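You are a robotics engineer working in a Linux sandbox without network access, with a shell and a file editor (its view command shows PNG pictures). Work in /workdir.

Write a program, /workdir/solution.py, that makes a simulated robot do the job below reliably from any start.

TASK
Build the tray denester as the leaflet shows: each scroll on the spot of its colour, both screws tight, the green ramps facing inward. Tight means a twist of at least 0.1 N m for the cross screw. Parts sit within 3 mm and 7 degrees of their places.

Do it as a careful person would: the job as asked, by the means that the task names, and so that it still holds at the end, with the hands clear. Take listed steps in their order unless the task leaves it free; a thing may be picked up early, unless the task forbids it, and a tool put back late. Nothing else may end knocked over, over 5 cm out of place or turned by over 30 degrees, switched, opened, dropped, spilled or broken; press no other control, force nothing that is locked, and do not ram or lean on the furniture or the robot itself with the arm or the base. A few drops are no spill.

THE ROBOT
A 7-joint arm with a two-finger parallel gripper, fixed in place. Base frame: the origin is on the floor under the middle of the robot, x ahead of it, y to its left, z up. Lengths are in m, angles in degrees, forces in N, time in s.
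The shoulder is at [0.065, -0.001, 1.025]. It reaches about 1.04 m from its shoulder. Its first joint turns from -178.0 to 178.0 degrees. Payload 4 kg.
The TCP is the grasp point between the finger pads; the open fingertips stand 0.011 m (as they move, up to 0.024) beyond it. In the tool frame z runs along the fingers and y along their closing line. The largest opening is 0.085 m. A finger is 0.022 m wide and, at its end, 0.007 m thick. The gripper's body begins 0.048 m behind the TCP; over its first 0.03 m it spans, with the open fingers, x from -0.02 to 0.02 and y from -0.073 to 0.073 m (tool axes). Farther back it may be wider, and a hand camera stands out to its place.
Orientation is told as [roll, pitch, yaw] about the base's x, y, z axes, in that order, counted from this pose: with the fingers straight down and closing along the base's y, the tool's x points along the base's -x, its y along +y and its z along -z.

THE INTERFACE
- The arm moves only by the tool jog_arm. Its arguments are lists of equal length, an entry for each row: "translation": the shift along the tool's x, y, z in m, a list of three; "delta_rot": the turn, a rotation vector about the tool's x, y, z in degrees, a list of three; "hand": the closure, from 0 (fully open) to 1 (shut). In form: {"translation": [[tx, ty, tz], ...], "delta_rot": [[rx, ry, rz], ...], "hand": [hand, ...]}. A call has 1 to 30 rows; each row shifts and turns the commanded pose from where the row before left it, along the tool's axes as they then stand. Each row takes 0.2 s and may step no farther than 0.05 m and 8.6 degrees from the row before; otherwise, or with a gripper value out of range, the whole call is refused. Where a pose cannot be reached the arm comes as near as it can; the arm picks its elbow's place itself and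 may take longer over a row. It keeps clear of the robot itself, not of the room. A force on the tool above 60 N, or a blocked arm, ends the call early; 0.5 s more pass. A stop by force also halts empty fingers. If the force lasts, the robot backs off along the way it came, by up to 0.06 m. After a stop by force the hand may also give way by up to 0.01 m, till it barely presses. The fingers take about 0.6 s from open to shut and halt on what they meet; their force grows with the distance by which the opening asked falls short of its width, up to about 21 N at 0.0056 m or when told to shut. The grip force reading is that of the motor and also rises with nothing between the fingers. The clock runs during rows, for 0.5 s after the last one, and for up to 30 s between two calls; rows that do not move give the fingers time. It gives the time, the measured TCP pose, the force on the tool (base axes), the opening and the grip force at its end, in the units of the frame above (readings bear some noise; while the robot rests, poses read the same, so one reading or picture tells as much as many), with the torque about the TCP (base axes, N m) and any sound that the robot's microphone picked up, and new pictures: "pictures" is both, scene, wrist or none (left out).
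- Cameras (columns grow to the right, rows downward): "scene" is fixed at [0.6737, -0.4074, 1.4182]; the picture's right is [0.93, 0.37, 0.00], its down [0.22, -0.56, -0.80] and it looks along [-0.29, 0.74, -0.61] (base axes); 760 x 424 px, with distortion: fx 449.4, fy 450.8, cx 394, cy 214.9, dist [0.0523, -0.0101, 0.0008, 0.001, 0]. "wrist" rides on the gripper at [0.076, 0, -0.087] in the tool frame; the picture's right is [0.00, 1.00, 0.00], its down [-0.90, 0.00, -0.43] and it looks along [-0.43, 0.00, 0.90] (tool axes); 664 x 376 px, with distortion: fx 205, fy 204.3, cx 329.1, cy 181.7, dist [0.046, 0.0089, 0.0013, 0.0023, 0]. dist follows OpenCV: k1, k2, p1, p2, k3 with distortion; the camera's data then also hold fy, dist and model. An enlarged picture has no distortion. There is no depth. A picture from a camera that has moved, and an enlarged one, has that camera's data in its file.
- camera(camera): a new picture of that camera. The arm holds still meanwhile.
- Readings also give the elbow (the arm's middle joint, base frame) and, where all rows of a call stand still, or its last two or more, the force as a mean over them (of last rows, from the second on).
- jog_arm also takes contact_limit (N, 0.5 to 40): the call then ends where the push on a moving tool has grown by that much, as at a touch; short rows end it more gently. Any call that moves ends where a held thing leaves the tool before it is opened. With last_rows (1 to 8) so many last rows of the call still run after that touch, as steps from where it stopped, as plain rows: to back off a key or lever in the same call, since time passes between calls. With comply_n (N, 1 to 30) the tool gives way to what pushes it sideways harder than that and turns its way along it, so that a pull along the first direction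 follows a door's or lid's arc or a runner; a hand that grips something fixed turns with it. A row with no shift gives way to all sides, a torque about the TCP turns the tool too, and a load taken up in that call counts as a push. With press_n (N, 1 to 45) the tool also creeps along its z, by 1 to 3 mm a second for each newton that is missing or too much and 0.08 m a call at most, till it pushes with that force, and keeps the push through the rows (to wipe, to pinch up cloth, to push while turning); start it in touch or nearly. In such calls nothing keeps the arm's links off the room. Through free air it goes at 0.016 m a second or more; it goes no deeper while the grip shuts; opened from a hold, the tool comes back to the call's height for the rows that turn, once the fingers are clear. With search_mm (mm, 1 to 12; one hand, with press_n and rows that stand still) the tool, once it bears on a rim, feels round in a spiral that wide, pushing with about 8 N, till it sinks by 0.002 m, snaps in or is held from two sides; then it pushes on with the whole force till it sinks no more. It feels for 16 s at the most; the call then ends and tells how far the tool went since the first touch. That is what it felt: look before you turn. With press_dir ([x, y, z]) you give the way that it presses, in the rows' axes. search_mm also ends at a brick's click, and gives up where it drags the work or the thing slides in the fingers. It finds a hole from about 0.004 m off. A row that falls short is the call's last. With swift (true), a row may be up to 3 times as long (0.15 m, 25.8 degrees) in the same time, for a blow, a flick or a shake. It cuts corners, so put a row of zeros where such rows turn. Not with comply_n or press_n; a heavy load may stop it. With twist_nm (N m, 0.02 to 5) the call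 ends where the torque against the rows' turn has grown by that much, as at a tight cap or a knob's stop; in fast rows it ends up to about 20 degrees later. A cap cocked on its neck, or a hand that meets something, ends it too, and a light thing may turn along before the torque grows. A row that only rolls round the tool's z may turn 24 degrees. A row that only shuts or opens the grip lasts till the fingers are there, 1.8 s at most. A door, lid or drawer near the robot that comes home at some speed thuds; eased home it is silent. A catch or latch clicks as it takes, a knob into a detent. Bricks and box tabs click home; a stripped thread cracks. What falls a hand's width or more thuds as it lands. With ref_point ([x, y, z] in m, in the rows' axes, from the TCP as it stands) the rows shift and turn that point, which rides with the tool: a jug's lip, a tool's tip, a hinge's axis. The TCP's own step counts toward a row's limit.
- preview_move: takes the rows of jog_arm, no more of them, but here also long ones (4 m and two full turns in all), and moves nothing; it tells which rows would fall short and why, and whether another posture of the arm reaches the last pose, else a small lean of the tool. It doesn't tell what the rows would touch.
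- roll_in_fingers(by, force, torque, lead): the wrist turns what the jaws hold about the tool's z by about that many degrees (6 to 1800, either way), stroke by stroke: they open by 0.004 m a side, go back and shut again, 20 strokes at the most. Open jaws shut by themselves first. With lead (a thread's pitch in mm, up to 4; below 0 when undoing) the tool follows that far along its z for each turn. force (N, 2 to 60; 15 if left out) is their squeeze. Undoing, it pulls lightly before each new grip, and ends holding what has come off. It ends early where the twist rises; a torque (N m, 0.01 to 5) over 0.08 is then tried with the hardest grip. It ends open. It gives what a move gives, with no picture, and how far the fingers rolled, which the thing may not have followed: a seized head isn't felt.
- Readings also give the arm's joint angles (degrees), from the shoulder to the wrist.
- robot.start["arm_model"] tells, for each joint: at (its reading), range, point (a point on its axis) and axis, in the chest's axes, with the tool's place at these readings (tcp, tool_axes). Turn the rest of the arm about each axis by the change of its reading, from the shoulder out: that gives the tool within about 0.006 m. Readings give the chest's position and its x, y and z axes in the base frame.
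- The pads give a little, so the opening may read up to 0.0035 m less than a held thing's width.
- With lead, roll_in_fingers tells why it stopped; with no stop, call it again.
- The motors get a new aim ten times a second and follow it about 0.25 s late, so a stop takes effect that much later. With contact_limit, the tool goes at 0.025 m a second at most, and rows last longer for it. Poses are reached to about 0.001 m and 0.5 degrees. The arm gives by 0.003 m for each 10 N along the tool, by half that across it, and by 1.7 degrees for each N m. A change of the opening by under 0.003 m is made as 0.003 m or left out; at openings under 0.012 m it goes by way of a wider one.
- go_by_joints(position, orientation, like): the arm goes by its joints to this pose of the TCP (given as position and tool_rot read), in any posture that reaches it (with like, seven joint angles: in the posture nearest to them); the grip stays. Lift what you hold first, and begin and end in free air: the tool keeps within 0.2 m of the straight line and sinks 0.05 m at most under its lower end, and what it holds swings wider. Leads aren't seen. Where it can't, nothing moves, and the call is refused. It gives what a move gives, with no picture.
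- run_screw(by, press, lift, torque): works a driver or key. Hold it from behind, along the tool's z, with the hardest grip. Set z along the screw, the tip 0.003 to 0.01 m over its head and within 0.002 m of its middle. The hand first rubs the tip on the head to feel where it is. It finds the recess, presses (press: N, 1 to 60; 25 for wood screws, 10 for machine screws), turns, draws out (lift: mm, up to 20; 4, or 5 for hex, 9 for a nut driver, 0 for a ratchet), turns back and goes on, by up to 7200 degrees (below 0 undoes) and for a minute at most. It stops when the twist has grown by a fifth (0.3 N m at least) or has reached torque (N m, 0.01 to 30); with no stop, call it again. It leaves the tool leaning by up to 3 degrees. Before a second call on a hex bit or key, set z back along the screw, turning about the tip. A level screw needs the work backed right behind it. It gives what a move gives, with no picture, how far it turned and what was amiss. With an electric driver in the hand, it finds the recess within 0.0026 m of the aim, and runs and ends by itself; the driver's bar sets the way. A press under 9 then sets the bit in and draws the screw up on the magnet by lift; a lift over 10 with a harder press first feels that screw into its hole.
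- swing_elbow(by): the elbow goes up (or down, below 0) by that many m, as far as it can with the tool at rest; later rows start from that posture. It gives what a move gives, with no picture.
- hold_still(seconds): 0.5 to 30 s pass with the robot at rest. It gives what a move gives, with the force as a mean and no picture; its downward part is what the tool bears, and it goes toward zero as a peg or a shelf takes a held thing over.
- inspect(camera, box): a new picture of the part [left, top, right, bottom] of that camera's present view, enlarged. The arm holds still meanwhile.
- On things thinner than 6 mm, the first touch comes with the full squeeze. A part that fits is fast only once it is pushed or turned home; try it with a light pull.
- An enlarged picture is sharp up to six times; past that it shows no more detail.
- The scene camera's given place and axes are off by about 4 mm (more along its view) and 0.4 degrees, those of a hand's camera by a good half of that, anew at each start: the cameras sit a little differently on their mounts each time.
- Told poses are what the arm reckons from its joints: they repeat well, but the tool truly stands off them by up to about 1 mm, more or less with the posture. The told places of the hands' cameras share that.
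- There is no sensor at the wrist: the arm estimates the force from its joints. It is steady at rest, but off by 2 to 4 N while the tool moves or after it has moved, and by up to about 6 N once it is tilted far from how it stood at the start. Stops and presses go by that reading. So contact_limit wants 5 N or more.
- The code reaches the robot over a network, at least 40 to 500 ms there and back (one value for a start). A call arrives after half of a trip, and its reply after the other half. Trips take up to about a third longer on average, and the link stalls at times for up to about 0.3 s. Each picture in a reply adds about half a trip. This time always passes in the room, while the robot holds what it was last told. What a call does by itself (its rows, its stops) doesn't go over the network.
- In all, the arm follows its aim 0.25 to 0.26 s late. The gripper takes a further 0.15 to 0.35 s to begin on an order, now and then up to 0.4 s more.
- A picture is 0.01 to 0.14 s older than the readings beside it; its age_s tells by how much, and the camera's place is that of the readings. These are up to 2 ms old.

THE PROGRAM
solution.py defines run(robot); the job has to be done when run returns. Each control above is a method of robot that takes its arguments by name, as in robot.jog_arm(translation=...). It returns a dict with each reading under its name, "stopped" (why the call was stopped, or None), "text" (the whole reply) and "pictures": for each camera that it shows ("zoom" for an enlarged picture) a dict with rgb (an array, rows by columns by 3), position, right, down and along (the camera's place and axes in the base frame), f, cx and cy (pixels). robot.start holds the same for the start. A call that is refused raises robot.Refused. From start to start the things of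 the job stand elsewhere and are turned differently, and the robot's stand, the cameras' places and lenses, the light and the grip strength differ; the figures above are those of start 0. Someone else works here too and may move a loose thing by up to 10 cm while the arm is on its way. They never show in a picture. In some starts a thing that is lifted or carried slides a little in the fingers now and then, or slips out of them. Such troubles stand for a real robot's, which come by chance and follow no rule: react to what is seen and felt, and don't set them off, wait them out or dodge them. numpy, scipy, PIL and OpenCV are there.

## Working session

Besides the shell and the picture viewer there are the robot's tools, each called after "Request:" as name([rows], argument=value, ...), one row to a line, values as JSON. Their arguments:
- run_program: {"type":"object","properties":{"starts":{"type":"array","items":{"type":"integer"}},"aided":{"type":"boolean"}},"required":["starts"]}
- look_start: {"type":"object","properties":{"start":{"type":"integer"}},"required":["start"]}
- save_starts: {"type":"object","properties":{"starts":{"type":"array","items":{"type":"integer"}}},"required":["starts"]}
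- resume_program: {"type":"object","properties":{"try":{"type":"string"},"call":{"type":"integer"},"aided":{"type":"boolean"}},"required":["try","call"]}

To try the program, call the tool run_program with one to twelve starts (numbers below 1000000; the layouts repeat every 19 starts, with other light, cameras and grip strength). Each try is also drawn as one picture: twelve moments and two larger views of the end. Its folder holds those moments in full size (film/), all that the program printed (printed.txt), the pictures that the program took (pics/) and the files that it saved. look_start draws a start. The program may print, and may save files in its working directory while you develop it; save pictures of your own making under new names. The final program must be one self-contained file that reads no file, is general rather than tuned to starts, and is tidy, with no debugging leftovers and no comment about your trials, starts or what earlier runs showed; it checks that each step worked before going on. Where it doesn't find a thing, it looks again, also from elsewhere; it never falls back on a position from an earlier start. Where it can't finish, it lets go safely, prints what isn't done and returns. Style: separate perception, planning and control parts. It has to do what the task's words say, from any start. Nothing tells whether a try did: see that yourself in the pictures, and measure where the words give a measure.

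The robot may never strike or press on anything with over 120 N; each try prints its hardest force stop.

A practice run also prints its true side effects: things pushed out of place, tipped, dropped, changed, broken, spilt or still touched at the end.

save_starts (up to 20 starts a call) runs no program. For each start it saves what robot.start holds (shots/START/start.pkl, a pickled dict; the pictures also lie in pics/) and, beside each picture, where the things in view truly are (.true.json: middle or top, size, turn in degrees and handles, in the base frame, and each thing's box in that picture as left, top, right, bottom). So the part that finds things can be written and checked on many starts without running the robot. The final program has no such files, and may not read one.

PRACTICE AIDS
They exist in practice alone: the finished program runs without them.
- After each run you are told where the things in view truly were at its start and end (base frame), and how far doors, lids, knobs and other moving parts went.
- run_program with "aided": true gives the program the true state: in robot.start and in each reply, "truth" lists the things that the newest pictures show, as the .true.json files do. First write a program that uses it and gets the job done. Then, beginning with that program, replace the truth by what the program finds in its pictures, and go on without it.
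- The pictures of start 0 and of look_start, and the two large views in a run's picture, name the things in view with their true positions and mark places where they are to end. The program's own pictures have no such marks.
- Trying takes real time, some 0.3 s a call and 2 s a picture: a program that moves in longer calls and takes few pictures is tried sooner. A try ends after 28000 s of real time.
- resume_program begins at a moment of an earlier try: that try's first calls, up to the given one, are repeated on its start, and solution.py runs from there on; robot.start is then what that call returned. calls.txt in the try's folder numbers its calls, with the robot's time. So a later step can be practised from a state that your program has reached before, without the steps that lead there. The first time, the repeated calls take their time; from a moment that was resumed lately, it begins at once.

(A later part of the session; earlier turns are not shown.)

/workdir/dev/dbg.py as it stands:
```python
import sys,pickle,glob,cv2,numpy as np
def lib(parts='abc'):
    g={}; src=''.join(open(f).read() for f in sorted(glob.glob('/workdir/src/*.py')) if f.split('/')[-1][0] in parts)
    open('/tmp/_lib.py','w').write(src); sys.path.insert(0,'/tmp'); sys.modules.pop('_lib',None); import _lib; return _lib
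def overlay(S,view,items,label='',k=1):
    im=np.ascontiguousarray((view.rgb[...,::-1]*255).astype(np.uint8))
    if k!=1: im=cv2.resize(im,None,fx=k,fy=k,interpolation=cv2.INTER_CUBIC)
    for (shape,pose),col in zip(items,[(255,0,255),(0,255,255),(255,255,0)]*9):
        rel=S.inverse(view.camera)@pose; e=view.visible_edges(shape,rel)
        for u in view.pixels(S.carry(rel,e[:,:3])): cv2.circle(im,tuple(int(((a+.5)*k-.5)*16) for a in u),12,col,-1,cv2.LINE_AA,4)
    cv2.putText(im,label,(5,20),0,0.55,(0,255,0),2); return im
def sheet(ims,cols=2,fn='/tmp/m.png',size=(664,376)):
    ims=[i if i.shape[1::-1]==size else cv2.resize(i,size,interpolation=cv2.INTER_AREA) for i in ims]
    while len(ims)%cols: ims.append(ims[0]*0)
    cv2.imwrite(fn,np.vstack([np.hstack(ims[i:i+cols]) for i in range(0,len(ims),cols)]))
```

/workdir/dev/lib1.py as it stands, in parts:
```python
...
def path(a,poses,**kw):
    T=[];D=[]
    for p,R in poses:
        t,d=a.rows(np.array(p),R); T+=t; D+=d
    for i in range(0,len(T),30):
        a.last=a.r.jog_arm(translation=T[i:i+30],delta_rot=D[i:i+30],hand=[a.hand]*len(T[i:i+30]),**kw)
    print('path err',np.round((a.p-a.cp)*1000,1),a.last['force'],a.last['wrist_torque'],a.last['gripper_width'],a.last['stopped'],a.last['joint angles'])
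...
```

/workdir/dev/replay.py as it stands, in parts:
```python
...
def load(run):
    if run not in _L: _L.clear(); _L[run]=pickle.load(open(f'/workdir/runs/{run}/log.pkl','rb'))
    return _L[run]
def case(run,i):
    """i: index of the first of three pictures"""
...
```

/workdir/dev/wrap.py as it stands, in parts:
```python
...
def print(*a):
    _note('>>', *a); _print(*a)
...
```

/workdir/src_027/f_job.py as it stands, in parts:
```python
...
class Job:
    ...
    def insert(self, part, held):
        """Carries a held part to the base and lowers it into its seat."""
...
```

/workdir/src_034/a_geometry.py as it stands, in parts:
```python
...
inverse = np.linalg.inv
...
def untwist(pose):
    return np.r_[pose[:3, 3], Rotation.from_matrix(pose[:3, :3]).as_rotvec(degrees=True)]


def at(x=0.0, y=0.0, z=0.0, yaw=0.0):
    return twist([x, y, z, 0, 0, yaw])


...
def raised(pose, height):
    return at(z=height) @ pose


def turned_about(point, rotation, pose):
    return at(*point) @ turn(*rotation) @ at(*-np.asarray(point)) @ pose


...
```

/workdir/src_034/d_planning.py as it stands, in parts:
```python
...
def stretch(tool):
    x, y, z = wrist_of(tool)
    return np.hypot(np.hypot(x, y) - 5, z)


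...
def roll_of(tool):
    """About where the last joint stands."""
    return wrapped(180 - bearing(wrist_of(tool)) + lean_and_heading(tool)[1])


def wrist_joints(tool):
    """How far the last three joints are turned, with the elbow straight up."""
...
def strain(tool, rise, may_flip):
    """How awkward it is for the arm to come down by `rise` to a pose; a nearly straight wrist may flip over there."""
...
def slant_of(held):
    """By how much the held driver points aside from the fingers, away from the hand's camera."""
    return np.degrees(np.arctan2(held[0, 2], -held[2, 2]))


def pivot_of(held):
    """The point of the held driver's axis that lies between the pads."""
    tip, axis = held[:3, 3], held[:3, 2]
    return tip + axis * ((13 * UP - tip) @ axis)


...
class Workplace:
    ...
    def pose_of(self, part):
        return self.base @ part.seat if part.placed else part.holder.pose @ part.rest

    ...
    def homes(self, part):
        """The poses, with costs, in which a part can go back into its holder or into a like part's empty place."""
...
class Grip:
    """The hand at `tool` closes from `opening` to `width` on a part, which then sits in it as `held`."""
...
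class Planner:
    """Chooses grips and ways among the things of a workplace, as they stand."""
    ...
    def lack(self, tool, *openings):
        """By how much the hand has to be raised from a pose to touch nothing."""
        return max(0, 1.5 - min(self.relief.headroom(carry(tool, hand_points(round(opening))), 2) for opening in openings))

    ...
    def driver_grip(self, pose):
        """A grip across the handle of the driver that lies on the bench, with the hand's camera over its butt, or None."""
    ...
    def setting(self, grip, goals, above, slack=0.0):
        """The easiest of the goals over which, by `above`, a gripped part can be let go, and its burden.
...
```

```bash
cd /workdir; awk '/PART 15/,/PART 8/' runs/034_start68/log.txt | grep -v Tz | cut -c1-200 | tail -62; cat dev/replay.py; cat dev/layouts.py | head -40
```

```text
424 t1082  go<move [477.5, 448.4, 957.2] [0.1, -0.2, -44.9] w32.0 F [0.4, 0.5, 0.7] j [13, 53, -9, 81, 93]   
425 t1088  swing_driver<use_driver [426.7, 498.8, 918.8] [-0.1, 73.4, -45.0] w32.0 F [-1.6, 0.1, 1.4] j [-16, 57, -52, 87, 124]   
426 t1090  go<move [426.3, 498.5, 980.3] [0.1, 73.7, -44.8] w32.0 F [-1.7, -1.4, -0.2] j [-18, 57, -53, 89, 119]   
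>> The driver: it can't go back to its holder as it is held.
428 t1093  go<move [426.6, 498.7, 987.5] [0.0, 73.7, -44.9] w32.0 F [-1.8, 0.1, -0.3] j [-18, 56, -53, 89, 118]   
>> The driver: it can't go back to its holder as it is held.
430 t1096  go<move [426.4, 498.8, 994.8] [0.2, 73.7, -44.7] w32.0 F [-0.6, -1.1, -0.8] j [-18, 56, -53, 90, 118]   
>> The driver: it can't go back to its holder as it is held.
432 t1103  feel<recover [428.0, 497.4, 916.9] [0.1, 73.5, -44.8] w32.0 F [-2.9, -0.3, 1.5] j [-16, 57, -52, 87, 124]   
433 t1105  feel<recover [428.5, 497.5, 911.6] [0.5, 72.9, -44.5] w32.0 F [1.3, -2.6, 1.5] j [-16, 57, -52, 87, 125] STOP stopped in row 4: the force on the tool changed by as much as was asked; the co
434 t1106  open_to<recover [427.6, 497.7, 912.3] [-0.1, 73.5, -45.0] w45.2 F [-1.1, -0.2, 1.8] j [-17, 57, -52, 87, 124]   
435 t1108  go<move [427.5, 498.5, 952.1] [-0.1, 73.5, -45.0] w45.2 F [-2.4, -0.6, 0.4] j [-17, 57, -52, 88, 121]   
436 t1110  open_to<search [427.5, 498.6, 951.8] [-0.1, 73.5, -45.0] w84.8 F [-2.4, -0.6, 0.5] j [-17, 57, -52, 88, 121]   
437 t1114  go<travel [214.9, 512.6, 983.5] [0.0, 0.2, -106.9] w84.8 F [0.5, -1.0, 1.7] j [17, 72, -10, 75, 7]   
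   fit sight BOARD pic 90 sup 0.95 d [0.5, 0.2, -0.0, 0.0, 0.0, -0.0] at [221.6, 536.2, 739.9]
   fit sight BOARD pic 90 sup 0.47 d [-11.3, -0.5, -0.0, 0.0, -0.0, 3.9] at [277.5, 464.6, 739.9]
   fit sight BOARD pic 90 sup 0.52 d [-0.9, 0.1, -0.0, 0.0, 0.0, -4.0] at [157.7, 618.2, 739.9]
439 t1122  go<travel [658.8, 101.9, 981.5] [-0.2, -0.3, -170.3] w84.8 F [0.4, -1.6, 1.2] j [34, 52, -24, 87, 13]   
   fit sight BOARD pic 91 sup 0.98 d [-0.3, -0.6, -0.0, 0.0, -0.0, -0.1] at [682.6, 106.3, 739.9]
441 t1127  go<travel [475.3, 423.0, 954.0] [-0.1, 0.0, 115.9] w84.8 F [1.1, -0.4, 2.3] j [52, 61, -37, 84, -87]   
442 t1130 swing_elbow lift_elbow<travel<stand_back [475.4, 422.9, 954.2] [-0.1, 0.0, 115.9] w85.2 F [0.6, 0.4, 1.2] j [15, 60, -11, 77, -102]   
444 t1135  go<travel [487.1, 522.5, 953.9] [0.0, -0.1, -129.2] w84.8 F [0.8, -1.6, 0.7] j [-5, 26, 5, 94, -1]   
446 t1141  go<travel [391.3, 491.4, 953.9] [-0.2, -0.1, -14.3] w84.8 F [2.1, 0.8, 1.0] j [-29, 59, 20, 79, 97]   
   REC driver pic 92 r140 0.75 [498, 459, 793] ax[-0.08, 0.85, 0.52] off4 ; 0.74 [498, 460, 793] ax[-0.08, 0.86, 0.51] off4
448 t1170  go<travel [455.4, 447.6, 954.0] [0.0, 0.1, -131.3] w85.2 F [0.8, -0.2, 2.1] j [-3, 58, 2, 77, -1]   
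449 t1175  go<travel [520.3, 402.8, 953.8] [0.1, -0.1, 111.4] w85.2 F [1.6, -1.4, 0.7] j [22, 54, -16, 81, -100]   
451 t1180  go<travel [538.3, 500.8, 953.6] [-0.1, 0.0, -133.7] w85.2 F [1.0, -2.4, 2.1] j [2, 10, -2, 103, 0]   
453 t1186  go<travel [442.1, 477.8, 954.1] [0.3, -0.1, -18.7] w84.8 F [1.8, -0.3, 2.0] j [-16, 54, 12, 80, 103]   
   REC driver pic 95 r62 0.77 [498, 460, 793] ax[-0.07, 0.85, 0.51] off4 ; 0.77 [498, 460, 793] ax[-0.07, 0.86, 0.51] off4
   PLAN driver home w32/45 lean27 base-rel [4, -34, -29, -21, -57, -36]
455 t1217  open_to<retrieve [442.0, 477.8, 953.9] [0.3, -0.1, -18.8] w45.2 F [1.7, -0.6, 2.0] j [-16, 54, 12, 80, 103]   
456 t1220  go<travel [493.5, 517.2, 891.0] [-0.1, 27.0, -85.0] w45.2 F [-0.3, -0.7, 3.0] j [-14, 70, -15, 47, 62]   
457 t1222  go<move [492.4, 517.5, 882.4] [-0.2, 26.9, -85.0] w45.2 F [1.1, -1.4, 2.8] j [-14, 71, -15, 46, 63]   
458 t1225  feel<grasp [492.8, 517.3, 844.6] [-0.2, 26.9, -85.0] w44.8 F [0.1, -1.0, 2.8] j [-15, 73, -15, 41, 64]   
459 t1227  open_to<close_on [492.8, 517.3, 845.3] [-0.1, 26.9, -85.0] w34.0 F [0.1, -1.2, 3.0] j [-15, 73, -15, 41, 64]   
460 t1228  go<move [492.2, 517.3, 852.5] [-0.1, 27.0, -85.0] w34.0 F [0.6, 0.0, -1.2] j [-15, 73, -15, 42, 64]   
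   held bring driver pic 98 sup 0.50 d [1.1, -0.5, -0.8, -0.0, -0.0, -0.4] at [505.7, 373.5, 748.9]
462 t1235  go<bring [536.5, 483.2, 901.4] [-0.1, 27.0, -85.0] w34.0 F [0.7, -0.6, 0.7] j [-15, 66, -14, 52, 66]   
   held bring driver pic 99 sup 0.58 d [1.2, 0.0, -0.6, -0.0, -0.0, -0.3] at [550.3, 339.5, 797.6]
464 t1247  go<bring [696.3, 332.4, 834.0] [-12.7, 17.1, -129.7] w33.6 F [-1.2, 0.2, 0.4] j [-3, 46, -18, 64, 39]   
465 t1258  go<bring [808.2, 141.0, 782.4] [-12.0, -0.3, 134.7] w33.6 F [1.5, -1.6, 1.5] j [16, 29, -24, 70, -46]   
466 t1261  feel<set_down [808.2, 140.3, 772.6] [-12.0, -0.3, 134.7] w33.6 F [0.7, -1.4, 1.0] j [16, 29, -24, 69, -45] STOP stopped in row 6: the force on the tool changed by as much as was asked; the 
467 t1262  open_to<release [808.2, 140.3, 772.6] [-12.0, -0.4, 134.7] w43.2 F [0.9, -1.3, 0.8] j [15, 29, -24, 69, -45]   
468 t1264  go<move [807.9, 140.3, 828.1] [-12.0, -0.3, 134.6] w43.2 F [0.6, 0.0, 1.6] j [16, 26, -23, 75, -47]   
469 t1266  open_to<search [807.8, 140.8, 827.3] [-12.0, -0.4, 134.2] w85.2 F [1.4, 0.6, 1.2] j [16, 26, -23, 75, -47]   
470 t1270  go<travel [535.9, 311.0, 958.7] [-3.7, 5.4, -171.5] w85.2 F [1.8, -0.6, 1.6] j [9, 75, -7, 64, -18]   
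471 t1274  go<travel [214.7, 512.7, 982.9] [-0.2, -0.1, -106.8] w85.2 F [0.4, -3.3, 1.1] j [-7, 71, 4, 74, -3]   
   fit sight BOARD pic 100 sup 0.97 d [0.6, 0.2, -0.0, 0.0, 0.0, -0.0] at [221.8, 536.1, 739.9]
   fit sight BOARD pic 100 sup 0.45 d [-11.4, 3.8, -0.0, 0.0, -0.0, 3.9] at [278.0, 464.0, 739.9]
   fit sight BOARD pic 100 sup 0.54 d [6.5, -0.4, -0.0, 0.0, 0.0, -4.0] at [162.3, 612.3, 739.9]
473 t1281  go<travel [658.4, 101.3, 982.4] [-0.2, -0.2, -170.5] w85.2 F [1.5, -1.1, 0.1] j [12, 51, -8, 84, 4]   
   fit sight BOARD pic 101 sup 0.98 d [-1.8, -2.8, -0.0, 0.0, -0.0, -0.1] at [682.9, 105.9, 739.9]
475 t1287  go<travel [739.2, 135.7, 954.2] [-0.1, 0.2, 80.6] w85.2 F [0.8, -0.9, 1.1] j [27, 10, -25, 103, -108]   
477 t1293  go<travel [726.9, 188.0, 953.9] [0.2, -0.1, -164.4] w85.2 F [0.2, -1.5, 1.6] j [19, 9, -18, 104, 1]   
479 t1298  go<travel [710.3, 238.8, 954.0] [0.1, 0.0, -49.3] w85.2 F [1.8, 0.0, 1.6] j [11, 10, -11, 103, 111]   
   REC driver pic 102 r140 0.81 [757, 196, 751] ax[0.7, -0.71, 0.04] off4 ; 0.81 [756, 196, 752] ax[0.7, -0.71, 0.06] off3
481 t1325  go<travel [725.2, 185.7, 954.8] [-0.1, -0.1, -168.2] w85.2 F [-0.1, -0.9, 0.9] j [23, 12, -22, 103, -1]   
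482 t1329  go<travel [739.6, 134.6, 953.7] [0.0, 0.0, 80.8] w85.2 F [0.1, -0.5, 1.0] j [28, 9, -26, 104, -107]   
484 t1334  go<travel [726.9, 187.4, 953.6] [0.1, -0.1, -164.1] w85.2 F [-0.4, -0.8, 1.1] j [21, 8, -19, 104, 2]   
486 t1340  go<travel [710.6, 238.5, 954.0] [0.0, 0.0, -49.2] w85.2 F [1.5, -0.5, 2.1] j [13, 8, -12, 104, 111]   
   REC driver pic 105 r62 0.82 [757, 196, 751] ax[0.7, -0.71, 0.05] off4 ; 0.79 [757, 196, 750] ax[0.71, -0.71, 0.05] off5
== PART 8 end guide call 487
import sys,glob,time,pickle,cv2,numpy as np; sys.path.insert(0,'/workdir/dev')
from dbg import lib,overlay,sheet
S=lib('abcd')
from _lib import *
_L={}
def load(run):
    if run not in _L: _L.clear(); _L[run]=pickle.load(open(f'/workdir/runs/{run}/log.pkl','rb'))
    return _L[run]
def case(run,i):
    """i: index of the first of three pictures"""
    L=load(run); r=L[i+2]['rec']; views=[]
    for e,(cam,tool,op) in zip(L[i:i+3],r['views']):
        p=dict(e['pic']); p['rgb']=cv2.imdecode(p['jpg'],1); v=View(p); v.camera,v.tool,v.opening=cam,tool,op; views.append(v)
    w=Workplace(); w.base,w.leaflet,hp,ps=r['state']
    for h,p in zip(w.holders,hp): h.pose=p
    for p,(rest,placed,near) in zip(w.parts+[w.driver],ps): p.rest,p.placed,p.last_near=rest,placed,near
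    part=[p for p in w.parts+[w.driver] if p.kind.name==r['kind'] and p.last_near is not None][0]
    key=r['kind'].split()[-1]; T={}
    for e in L[i:i+3]:
        for t in e['truth'] or []:
            if key in t['name'] and (key!='scroll' or r['kind'] in t['name']): T[tuple(t['centre'])]=t
    known=[carry(w.pose_of(p),p.kind.whole.middle[None])[0] for p in w.parts if p.kind is part.kind and p is not part and (p.placed or p.at_rest)]
    T=[t for c,t in T.items() if all(length(1000*np.array(c)-k)>12 for k in known)]
    return views,w,part,r,T
def cases(run):
    return [i-2 for i,e in enumerate(load(run)) if 'rec' in e]
def runs(): return sorted(p.split('/')[-1] for p in glob.glob('/workdir/runs/03[0-9]_*'))
def show(run,i,poses,fn='/tmp/m.png'):
    views,w,part,r,T=case(run,i)
    return [overlay(S,v,[(part.kind.astray.likenesses[-1],p) for p in poses],f'{run[-2:]} {i+k}') for k,v in enumerate(views)]
if __name__=='__main__':
    import collections
    for run in runs():
        c=collections.Counter()
        for i in cases(run):
            r=load(run)[i+2]['rec']; c[r['kind'].split()[-1]]+=1
        print(run,dict(c))
import sys,json,pickle,os,glob; sys.path.insert(0,'/workdir/dev')
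from dbg import lib
S=lib('abcd')
from _lib import *
def make():
    out={}
    for s in range(19):
        st=pickle.load(open(f'/workdir/shots/{s}/start.pkl','rb')); v=View(st['pictures']['scene'])
        T=[t for f in glob.glob(f'/workdir/shots/{s}/pics/*.true.json') for t in json.load(open(f))['things']]
        b=spot(v,BASE_PATTERN,at(60,0,740),900,range(0,180,2),4)[0][0]
        if b[:3,1]@(b[:3,3]-SHOULDER)<0: b=b@at(yaw=180)
        b=at(*b[:2,3],770,round(yaw_of(b)/45)*45)
        def P(t): 
            y=t['yaw']; y=yaw_of(b)+(y-yaw_of(b)+90)%180-90
            return at(t['centre'][0]*1000,t['centre'][1]*1000,740,y)
        H={}
        for t in T:
            if t['name']=='parts board': H['L' if t['size'][2]<0.03 else 'R']=P(t)
            if t['name']=='top frame': H['F']=P(t)
            if 'driver' in t['name']: H['D']=P(t)
        for key,name,y in(('R','bearing bar',35),('R','end guide',-35),('L','guide rod',-35),('L','scroll',35)):
            c={tuple(t['centre']):t for t in T if name in t['name']}
            if key not in H and len(c)==(2 if key=='R' else 4):
                p=P(list(c.values())[0]); p[:2,3]=np.mean(list(c),0)[:2]*1000; H[key]=p@at(x=-60*(name=='end guide'),y=y)
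        print(s,untwist(b).round()[[0,1,5]],{k:untwist(inverse(b)@p).round()[[0,1,5]].tolist() for k,p in sorted(H.items())})
        for k,d in(('L',at(-300,-48,-30)),('R',at(300,-48,-30)),('F',at(-290,130,-30)),('D',at(350,20,-30,-10))): H.setdefault(k,b@d)
        H['leaf']=find_leaflet([v],raised(b,-30)); print('   leaf',untwist(inverse(b)@H['leaf']).round()[[0,1,5]]); out[s]=(b,H)
    pickle.dump(out,open('/workdir/dev/layouts.pkl','wb'))
def place(s):
    b,H=pickle.load(open('/workdir/dev/layouts.pkl','rb'))[s]; w=Workplace(); w.base=b; w.leaflet=H['leaf']
    for h,k in zip(w.holders,'LRFD'): h.pose=H[k]
    return w
if __name__=='__main__': make()
```

```bash
cd /workdir; cat > dev/t68.py <<'EOF'
import sys; sys.path.insert(0,'/workdir/dev')
from replay import *
views,w,part,r,T=case('034_start68',92)
d=w.driver
home=w.pose_of(d)
print(untwist(home).round(1))
pl=Planner(w)
g=pl.driver_grip(home)
print('grip slant',slant_of(g.held),'stretch',stretch(g.tool),stretch(raised(g.tool,40)),untwist(g.held).round(1), pivot_of(g.held))
for s in range(66,116,4):
  for dx in (0,-3,3):
    held=at(x=dx)@turned_about(pivot_of(g.held),(0,slant_of(g.held)-s,0),g.held)
    h,c=pl.setting(Grip(None,held,32,None),w.homes(d),0,10)
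    tool=home@inverse(held)
    print(s,dx,round(c,1),'stretch %.0f lack %.1f'%(stretch(tool),pl.lack(raised(tool,10),41,32)),np.round(wrist_joints(tool)),round(roll_of(tool)))
EOF
python dev/t68.py
```

```text
[688.  270.4 746.2  96.3 -41.5 102.4]
grip slant 110.51912609381864 stretch 716.5548854757085 719.1499911654059 [-146.4   -1.   -38.2    3.3   69.4    5.5] [-1.16770653e+00 -1.39234787e-02  1.61202511e+01]
66 0 1000.0 stretch 838 lack 0.0 [ 14. 109.  57.] -54
66 -3 1000.0 stretch 839 lack 0.0 [ 13. 109.  57.] -54
66 3 1000.0 stretch 836 lack 0.0 [ 14. 109.  57.] -54
70 0 1000.0 stretch 826 lack 0.0 [ 10. 107.  57.] -55
70 -3 1000.0 stretch 827 lack 0.0 [ 10. 107.  57.] -55
70 3 1000.0 stretch 824 lack 0.0 [ 10. 107.  57.] -55
74 0 1000.0 stretch 814 lack 0.0 [  7. 105.  57.] -56
74 -3 1000.0 stretch 816 lack 0.0 [  7. 105.  57.] -56
74 3 1000.0 stretch 812 lack 0.0 [  7. 105.  58.] -56
78 0 1000.0 stretch 802 lack 0.0 [  4. 103.  58.] -57
78 -3 1000.0 stretch 804 lack 0.0 [  4. 103.  58.] -57
78 3 1000.0 stretch 801 lack 0.0 [  4. 103.  58.] -58
82 0 1000.0 stretch 791 lack 0.0 [  1. 101.  59.] -59
82 -3 1000.0 stretch 792 lack 0.0 [  1. 101.  58.] -58
82 3 1000.0 stretch 789 lack 0.0 [  1. 101.  59.] -59
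86 0 1000.0 stretch 779 lack 0.0 [ 3. 99. 59.] -60
86 -3 1000.0 stretch 781 lack 0.0 [ 3. 99. 59.] -60
86 3 1000.0 stretch 778 lack 0.0 [ 3. 99. 60.] -60
90 0 1000.0 stretch 768 lack 0.0 [ 6. 98. 60.] -61
90 -3 1000.0 stretch 769 lack 0.0 [ 6. 97. 60.] -61
90 3 1000.0 stretch 767 lack 0.0 [ 6. 98. 61.] -61
94 0 1000.0 stretch 757 lack 0.0 [ 9. 96. 62.] -62
94 -3 1000.0 stretch 759 lack 0.0 [ 9. 96. 61.] -62
94 3 1000.0 stretch 756 lack 0.0 [ 9. 96. 62.] -63
98 0 1000.0 stretch 747 lack 0.0 [13. 94. 63.] -64
98 -3 1000.0 stretch 748 lack 0.0 [13. 94. 63.] -63
98 3 1000.0 stretch 745 lack 0.0 [13. 94. 63.] -64
102 0 1000.0 stretch 736 lack 0.0 [17. 92. 64.] -65
102 -3 1000.0 stretch 738 lack 0.0 [17. 92. 64.] -65
102 3 1000.0 stretch 735 lack 0.0 [17. 92. 64.] -65
106 0 1000.0 stretch 727 lack 0.0 [20. 85. 68.] -66
106 -3 1000.0 stretch 728 lack 0.0 [20. 86. 67.] -66
106 3 1000.0 stretch 726 lack 0.0 [20. 84. 68.] -66
110 0 17.8 stretch 718 lack 0.0 [25. 78. 72.] -68
110 -3 19.1 stretch 719 lack 0.0 [25. 78. 72.] -67
110 3 16.6 stretch 717 lack 0.0 [25. 77. 73.] -68
114 0 11.4 stretch 709 lack 0.0 [29. 73. 77.] -69
114 -3 11.4 stretch 710 lack 0.0 [29. 74. 76.] -69
114 3 11.0 stretch 708 lack 0.0 [29. 73. 77.] -69
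```

```bash
cd /workdir; cat >> dev/t68.py <<'EOF'
print('----')
L=load('034_start68')
def fit_of(i): 
    n,pose,sup,guess,cam,tool,op=L[i]['fits'][0]; return inverse(tool)@pose, inverse(tool)@guess
h81,g81=fit_of(81); print(untwist(g81).round(1), pivot_of(g81), slant_of(g81))
held=g81
held=turned_about(pivot_of(held),(0,slant_of(held),0),held); print(untwist(held).round(1))
for i in range(82,90): print(fit_of(i)[0][:3,3].round(1))
held[:3,3]=fit_of(89)[0][:3,3]
print(pivot_of(held))
held=turned_about(pivot_of(held),(0,slant_of(held)-110.1,0),held); print(untwist(held).round(1))
for c,h in w.homes(d):
    tool=h@inverse(held)
    print(round(c,2),'stretch %.0f lack %.1f'%(stretch(tool),pl.lack(raised(tool,10),41,32)),np.round(wrist_joints(tool)),round(roll_of(tool)), round(strain(tool,40,True),1), round(stretch(raised(tool,40))))
EOF
python dev/t68.py | sed -n '/----/,$p'
```

```text
----
[-146.6   -0.5  -37.9    3.6   69.5    5.3] [-1.18954914 -0.29650418 16.19809457] 110.41075842259589
[-1.200e+00 -5.000e-01  1.714e+02 -9.500e+00 -1.797e+02 -1.000e-01]
[ -3.6   0.4 171.4]
[ -5.4   0.4 177.2]
[ -5.7   0.3 177.2]
[ -5.    0.3 177.3]
[ -2.7   0.3 177.3]
[ -4.1   0.3 181.9]
[ -2.5   0.2 181.9]
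[ -3.8   0.2 186.2]
[-3.80303708  0.46016049 13.00072024]
[-166.4    0.2  -46.5    3.6   69.8    5.3]
0.0 stretch 727 lack 0.9 [24. 82. 69.] -66 1015.2 729
0.18 stretch 756 lack 0.0 [26. 93. 65.] -66 1043.7 758
0.18 stretch 697 lack 21.0 [24. 64. 75.] -66 2.3 700
0.36 stretch 784 lack 0.0 [29. 98. 64.] -66 1071.8 786
0.36 stretch 668 lack 27.4 [24. 52. 79.] -66 2.4 671
0.54 stretch 812 lack 0.0 [ 31. 103.  62.] -66 1099.0 813
0.54 stretch 640 lack 34.3 [25. 40. 83.] -66 2.5 643
0.72 stretch 839 lack 30.8 [ 34. 107.  61.] -66 1126.5 839
0.72 stretch 613 lack 51.2 [27. 29. 87.] -65 5.8 615
0.9 stretch 865 lack 73.2 [ 36. 112.  59.] -65 1154.1 864
0.9 stretch 587 lack 57.5 [33. 18. 93.] -65 11.5 588
1.08 stretch 889 lack 114.3 [ 39. 116.  57.] -65 1180.7 888
1.08 stretch 562 lack 63.9 [ 53.   8. 115.] -64 17.2 563
1.26 stretch 913 lack 147.7 [ 42. 120.  54.] -64 1205.8 910
1.26 stretch 541 lack 70.3 [157.   6. 140.] -64 31.3 540
```

```bash
cd /workdir; cat dev/drv.py; python dev/drv.py 034 | cut -c1-260; cat dev/ed.py
```

```text
import sys,re,glob
for f in sorted(sum([glob.glob(f'/workdir/runs/{r}*/log.txt') for r in sys.argv[1:]],[])):
    out=[]; tz=[]; L=open(f).read().split('\n')
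    for l in L:
        if l.startswith('   Tz'): tz.append(float(l.split()[1]))
        else:
            if tz and len(tz)==4: out.append('%.2f'%(sum(tz)/4))
            tz=[]
            if 'feel<gauge' in l: out.append('G')
            elif 'feel<drive' in l: out.append('s')
            elif 'SOUND' in l: out.append('SOUND '+l.split('SOUND')[1][:40])
    print(f.split('/')[-2],' '.join(out))
034_start64 G s s s G s s s -0.04 0.29 0.40 G s s s G s s 0.03 0.09 0.32
034_start65 G s s s G s s s G s -0.02 0.27 0.29 0.35 G s s s G s s s -0.10 0.29 0.45
034_start66 G s s s G s s s -0.01 0.08 0.40 G s s s G s s -0.02 0.33
034_start67 G s s s G s s s G s 0.09 0.21 0.37 G s s s G s s s G s -0.08 0.28 0.49
034_start68 G s s s G s s 0.09 0.15 0.13 0.27 0.17 0.01 s 0.08 0.03 0.12 0.17 0.47 G s s s G s s s 0.17 0.30 0.38
034_start69 G s -0.06 -0.15 -0.11 0.01 -0.23 -0.20 s 0.11 0.13 0.04 -0.14 0.04 0.02 s G s s s G s -0.03 0.22 0.35 G s s s G s s -0.28 0.04 0.20 0.44
034_start70 G s s s G s s s -0.10 0.14 0.19 0.21 0.32 G s s s G s s -0.07 0.28 0.15 0.34
034_start71 G s s s G s s s G s 0.17 0.24 0.62 G s s s G s s 0.09 0.54
034_start72 G s s -0.16 -0.13 -0.11 -0.03 -0.01 -0.19 s G s s s G s -0.01 0.04 0.16 0.20 0.17 0.46 G s -0.27 -0.15 -0.21 -0.14 -0.15 -0.23 s s -0.16 -0.14 -0.28 -0.15 -0.17 -0.17 G s s s 0.13 0.39
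034_start73 G s s s G s s s 0.02 0.16 0.33 G s 0.11 -0.12 0.16 -0.01 0.08 0.20 s s G s s s 0.08 0.04 0.24 0.37
034_start74 G s s s G s s s 0.10 0.04 0.18 0.28 0.35 G s s s G s s s 0.01 0.38
034_start75 G s s s G s s s G s 0.04 0.21 0.32 G s s s G s s s -0.01 0.29 0.41
A,B,C,D,E,F=['/workdir/src/'+n+'.py' for n in 'a_geometry b_kit c_perception d_planning e_control f_job'.split()]
def sub(f,a,b,n=1):
    s=open(f).read(); assert s.count(a)>=1,(f,a); assert n==0 or s.count(a)==n,(f,a,s.count(a)); open(f,'w').write(s.replace(a,b))
def between(f,a,b,new):
    """replaces from the start of a up to the start of b"""
    s=open(f).read(); i=s.index(a); j=s.index(b,i+1) if b else len(s); open(f,'w').write(s[:i]+new+s[j:])
```

```bash
cd /workdir; cat src/a_geometry.py
```

```text
"""Builds the tray denester from the parts on the two boards, in the leaflet's order.

Lengths are in mm and angles in degrees; a pose is a 4 x 4 matrix. The file has five parts:
geometry, the kit's shapes, perception, planning and control, and the job that ties them up.
"""
from contextlib import suppress
from copy import copy
from dataclasses import dataclass, field
from functools import cache, cached_property
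from itertools import combinations, product

import cv2
import numpy as np
from scipy.ndimage import gaussian_filter1d, grey_closing, map_coordinates, maximum_filter1d
from scipy.optimize import least_squares
from scipy.sparse import coo_matrix
from scipy.sparse.csgraph import dijkstra
from scipy.spatial import ConvexHull, cKDTree
from scipy.spatial.transform import Rotation


class Trouble(Exception):
    """A step didn't work out; it may be tried again."""


class Lost(Exception):
    """The job can't be finished."""


# ======================================================================================
# Geometry
# ======================================================================================

UP = np.array([0.0, 0.0, 1.0])
inverse = np.linalg.inv
length = np.linalg.norm


def rigid(axes, origin):
    pose = np.eye(4)
    pose[:3, :3], pose[:3, 3] = axes, origin
    return pose


def twist(values):
    """The poses for [x, y, z, rotation vector]; takes one such row or many."""
    values = np.asarray(values, float)
    poses = np.tile(np.eye(4), values.shape[:-1] + (1, 1))
    poses[..., :3, :3] = Rotation.from_rotvec(values[..., 3:], degrees=True).as_matrix()
    poses[..., :3, 3] = values[..., :3]
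    return poses


def untwist(pose):
    return np.r_[pose[:3, 3], Rotation.from_matrix(pose[:3, :3]).as_rotvec(degrees=True)]


def at(x=0.0, y=0.0, z=0.0, yaw=0.0):
    return twist([x, y, z, 0, 0, yaw])


def turn(x=0.0, y=0.0, z=0.0):
    return twist([0, 0, 0, x, y, z])


def raised(pose, height):
    return at(z=height) @ pose


def turned_about(point, rotation, pose):
    return at(*point) @ turn(*rotation) @ at(*-np.asarray(point)) @ pose


def carry(pose, points):
    """Points of a pose's frame in the frame outside; many poses give one set each."""
    return points @ np.swapaxes(pose[..., :3, :3], -1, -2) + pose[..., None, :3, 3]


def unit(vectors):
    return vectors / (length(vectors, axis=-1, keepdims=True) + 1e-12)


def yaw_of(pose):
    return bearing(pose[:, 0])


def bearing(vector):
    return np.degrees(np.arctan2(vector[1], vector[0]))


def angle_between(a, b):
    return np.degrees(np.arctan2(length(np.cross(a, b)), np.dot(a, b)))


def wrapped(angle):
    return (angle + 180) % 360 - 180


def span(limit, step):
    """Evenly spaced values from -limit to limit, the smallest first."""
    count = int(round(limit / step))
    return sorted(np.arange(-count, count + 1) * step, key=abs)


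def thinned(features, gap):
    """The indices of those rows that have no earlier one of them within `gap`."""
    tree, free, kept = cKDTree(features), np.ones(len(features), bool), []
    for k, feature in enumerate(features):
        if free[k]:
            kept.append(k)
            free[tree.query_ball_point(feature, gap)] = False
    return kept


def some(rows, count):
    return rows[np.linspace(0, len(rows) - 1, count).astype(int)]


def segment(a, b, spacing):
    """Points along a straight edge, each as [x, y, z, tangent]."""
    a, b = np.asarray(a, float), np.asarray(b, float)
    count = max(1, int(length(b - a) / spacing))
    share = (np.arange(count)[:, None] + 0.5) / count
    return np.c_[a + share * (b - a), np.tile(unit(b - a), (count, 1))]


def circle(x, y, z, radius, spacing=2.0):
    angle = np.linspace(0, 2 * np.pi, max(16, int(6.3 * radius / spacing)), endpoint=False)
    c, s = np.cos(angle), np.sin(angle)
    return np.c_[x + radius * c, y + radius * s, z + 0 * c, -s, c, 0 * c]


def rectangle(x, y, z, half_x, half_y, spacing=4.0):
    corners = [(x + i * half_x, y + j * half_y, z) for i, j in ((-1, -1), (1, -1), (1, 1), (-1, 1))]
    return np.vstack([segment(corners[k - 1], corners[k], spacing) for k in range(4)])


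def cheapest_path(points, prices, first, last, reach):
    """The least cost between two of some points, and that path, by steps within `reach` in x and y.

    `prices` are for each mm at each point.
    """
    a, b = cKDTree(points[:, :2]).query_pairs(reach, output_type="ndarray").T
    costs = length(points[a] - points[b], axis=1) * (prices[a] + prices[b])
    graph = coo_matrix((costs, (a, b)), shape=(len(points), len(points))).tocsr()
    (totals, onward), path = dijkstra(graph, directed=False, indices=last, return_predecessors=True), [first]
    while path[-1] != last:
        path.append(onward[path[-1]])
    return totals[first], points[path]


class Block:
    """A convex solid with flat faces."""

    def __init__(self, corners, spacing=3.0):
        corners = np.array(list(corners), float)
        self.planes = np.unique(ConvexHull(corners).equations.round(5), axis=0)
        on = abs(corners @ self.planes[:, :3].T + self.planes[:, 3]) < 0.01
        self.lines = np.vstack([segment(corners[i], corners[j], spacing)
                                for i, j in combinations(range(len(corners)), 2)
                                if (on[i] & on[j]).sum() > 1])
        self.hull = np.vstack([corners, self.lines[:, :3]])

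    def edges(self, eye):
        return self.lines

    def contains(self, points):
        return (points @ self.planes[:, :3].T + self.planes[:, 3]).max(-1) < -0.15


class Lathe:
    """A round solid about z, from (radius, z) pairs going up; `rims` are those that show.

    `lines` run along it: -1 and 1 are its two sides, and those between are the streaks on shiny metal.
    """

    def __init__(self, profile, rims, spacing=2.0, lines=(-1, 1)):
        self.profile, self.spacing, self.lines = np.array(profile, float), spacing, lines
        self.rims = [circle(0, 0, profile[k][1], profile[k][0], spacing) for k in rims]
        self.hull = np.vstack([circle(0, 0, z, radius, 4)[:, :3] for radius, z in profile])

    def edges(self, eye):
        found = list(self.rims)
        for (r0, z0), (r1, z1) in zip(self.profile, self.profile[1:]):
            if z1 == z0:
                continue
            cosine = (r0 + (r1 - r0) / (z1 - z0) * (eye[2] - z0)) / (np.hypot(*eye[:2]) + 1e-9)
            for side in self.lines if abs(cosine) < 1 else ():
                angle = np.arctan2(eye[1], eye[0]) + side * np.arccos(cosine)
                c, s = np.cos(angle), np.sin(angle)
                found.append(segment((r0 * c, r0 * s, z0), (r1 * c, r1 * s, z1), self.spacing))
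        return np.vstack(found or [np.zeros((0, 6))])

    def contains(self, points):
        radius, z = self.profile.T
        limit = np.interp(points[..., 2], z, radius, left=0, right=0)
        return np.hypot(points[..., 0], points[..., 1]) < limit - 0.15


class Coil:
    """A round ridge that winds about z in whole turns from the x side; `way` is 1 or -1.

    Its edges show only outside the radius `core`.
    """

    def __init__(self, radius, thickness, z0, pitch, turns, way, core=0.0):
        self.radius, self.thickness, self.core = radius, thickness, core
        self.z0, self.pitch, self.turns, self.way = z0, pitch, turns, way
        share = np.linspace(0, turns, 50 * turns)
        c, s = np.cos(2 * np.pi * share), way * np.sin(2 * np.pi * share)
        self.spine = np.c_[radius * c, radius * s, z0 + pitch * share]
        self.course = unit(np.gradient(self.spine, axis=0))
        self.hull = self.spine + thickness * np.c_[c, s, 0 * c]

    def edges(self, eye):
        aside = self.thickness * unit(np.cross(self.course, eye - self.spine))
        flanks = [self.spine + side * aside for side in (-1, 1)]
        edges = np.vstack([np.c_[flank, unit(np.gradient(flank, axis=0))] for flank in flanks])
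        return edges[np.hypot(edges[:, 0], edges[:, 1]) > self.core]

    def contains(self, points):
        share = self.way * np.arctan2(points[..., 1], points[..., 0]) / (2 * np.pi) % 1
        level = (points[..., 2] - self.z0) / self.pitch - share
        off = (level - np.clip(level.round(), 0, self.turns - 1)) * self.pitch
        return np.hypot(np.hypot(points[..., 0], points[..., 1]) - self.radius, off) < self.thickness - 0.15


class Shape:
    """Solids, further edges that lie on them, and upright holes, each as (x, y, z of its rim, radius).

    `bulk` holds further solids, whose edges aren't looked for, and `hollow` is the free room under them.
    """

    def __init__(self, solids=(), marks=(), holes=(), bulk=(), hollow=None):
        self.solids, self.matter = list(solids), list(solids) + list(bulk)
        self.holes, self.hollow = holes, hollow
        self.marks = list(marks) + [circle(*hole, 1.2) for hole in holes]

    def edges(self, eye):
        return np.vstack([solid.edges(eye) for solid in self.solids] + self.marks)

    def contains(self, points):
        inside = np.zeros(points.shape[:-1], bool)
        for solid in self.solids:
            inside |= solid.contains(points)
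        for x, y, _, radius in self.holes:
            inside &= np.hypot(points[..., 0] - x, points[..., 1] - y) > radius + 1.5
        return inside

    @cached_property
    def outline(self):
        """Points on all the edges that may show."""
        eyes = ((900, 0, 0), (0, 900, 0))
        return np.unique(np.vstack([self.edges(np.array(eye, float))[:, :3] for eye in eyes]), axis=0)

    @cached_property
    def surface(self):
        """Points all round the shape, to keep the hand clear of."""
        return np.vstack([solid.hull for solid in self.matter] + ([self.outline[::2]] if self.solids else []))

    @cached_property
    def middle(self):
        return (self.outline.min(0) + self.outline.max(0)) / 2

    def resting(self, attitude):
        """The pose in which the shape, turned to an attitude, rests on the plane z = 0 over the origin."""
        pose = attitude @ at(*-self.middle)
        return raised(pose, -carry(pose, self.surface)[:, 2].min())


def box(half_x, half_y, z0, z1, spacing=3.0, x=0.0, y=0.0):
    return Block(product((x - half_x, x + half_x), (y - half_y, y + half_y), (z0, z1)), spacing)


def peg(x, y, radius, z0, z1):
    return Block(np.vstack([circle(x, y, z, radius)[::2, :3] for z in (z0, z1)]), 6)


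class Relief:
    """The heights, mm by mm, of shapes that stand at their poses on a level ground."""

    HALF = 1200

    def __init__(self, bodies, ground):
        self.bodies = bodies
        self.points = np.vstack([carry(pose, shape.surface) for shape, pose in bodies] or [np.zeros((0, 3))])
        heights = np.full((2 * self.HALF, 2 * self.HALF), ground, np.float32)
        for hull in (carry(pose, solid.hull) for shape, pose in bodies for solid in shape.matter):
            cells, faces = self.cells(hull), np.unique(ConvexHull(hull).equations.round(4), axis=0)
            outline = cv2.convexHull(cells - cells.min(0))
            cover = cv2.fillConvexPoly(np.zeros(np.ptp(cells, axis=0)[::-1] + 1, np.uint8), outline, 1)
            x, y = (np.argwhere(cover)[:, ::-1] + cells.min(0)).T
            a, b, c, d = some(faces[faces[:, 2] > 0.2], 8).T[..., None]
            tops = (-(a * (x - self.HALF) + b * (y - self.HALF) + d) / c).min(0)
            heights[y, x] = np.maximum(heights[y, x], np.minimum(tops, hull[:, 2].max()))
        self.maps = {0: heights}

    def cells(self, points):
        return np.clip(points[..., :2] + self.HALF + 0.5, 0, 2 * self.HALF - 1).astype(np.int32)

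    def height(self, points, margin=0):
        """The greatest height within `margin` of each point."""
        if margin not in self.maps:
            disc = cv2.getStructuringElement(cv2.MORPH_ELLIPSE, (2 * margin + 1, 2 * margin + 1))
            self.maps[margin] = cv2.dilate(self.maps[0], disc)
        cells = self.cells(points)
        return self.maps[margin][cells[..., 1], cells[..., 0]]

    def headroom(self, points, margin=0):
        """How far the points could sink before one touches something."""
        return (points[:, 2] - self.height(points, margin)).min()

    def admits(self, points, slack):
        """Whether all the points are in free air or in a hollow, to within `slack`."""
        free = points[:, 2] > self.height(points) - slack
        for shape, pose in self.bodies:
            if shape.hollow:
                free |= shape.hollow.contains(carry(inverse(pose), points))
        return free.all()

    def contains(self, points):
        return points[..., 2] < self.height(points) - 2
```

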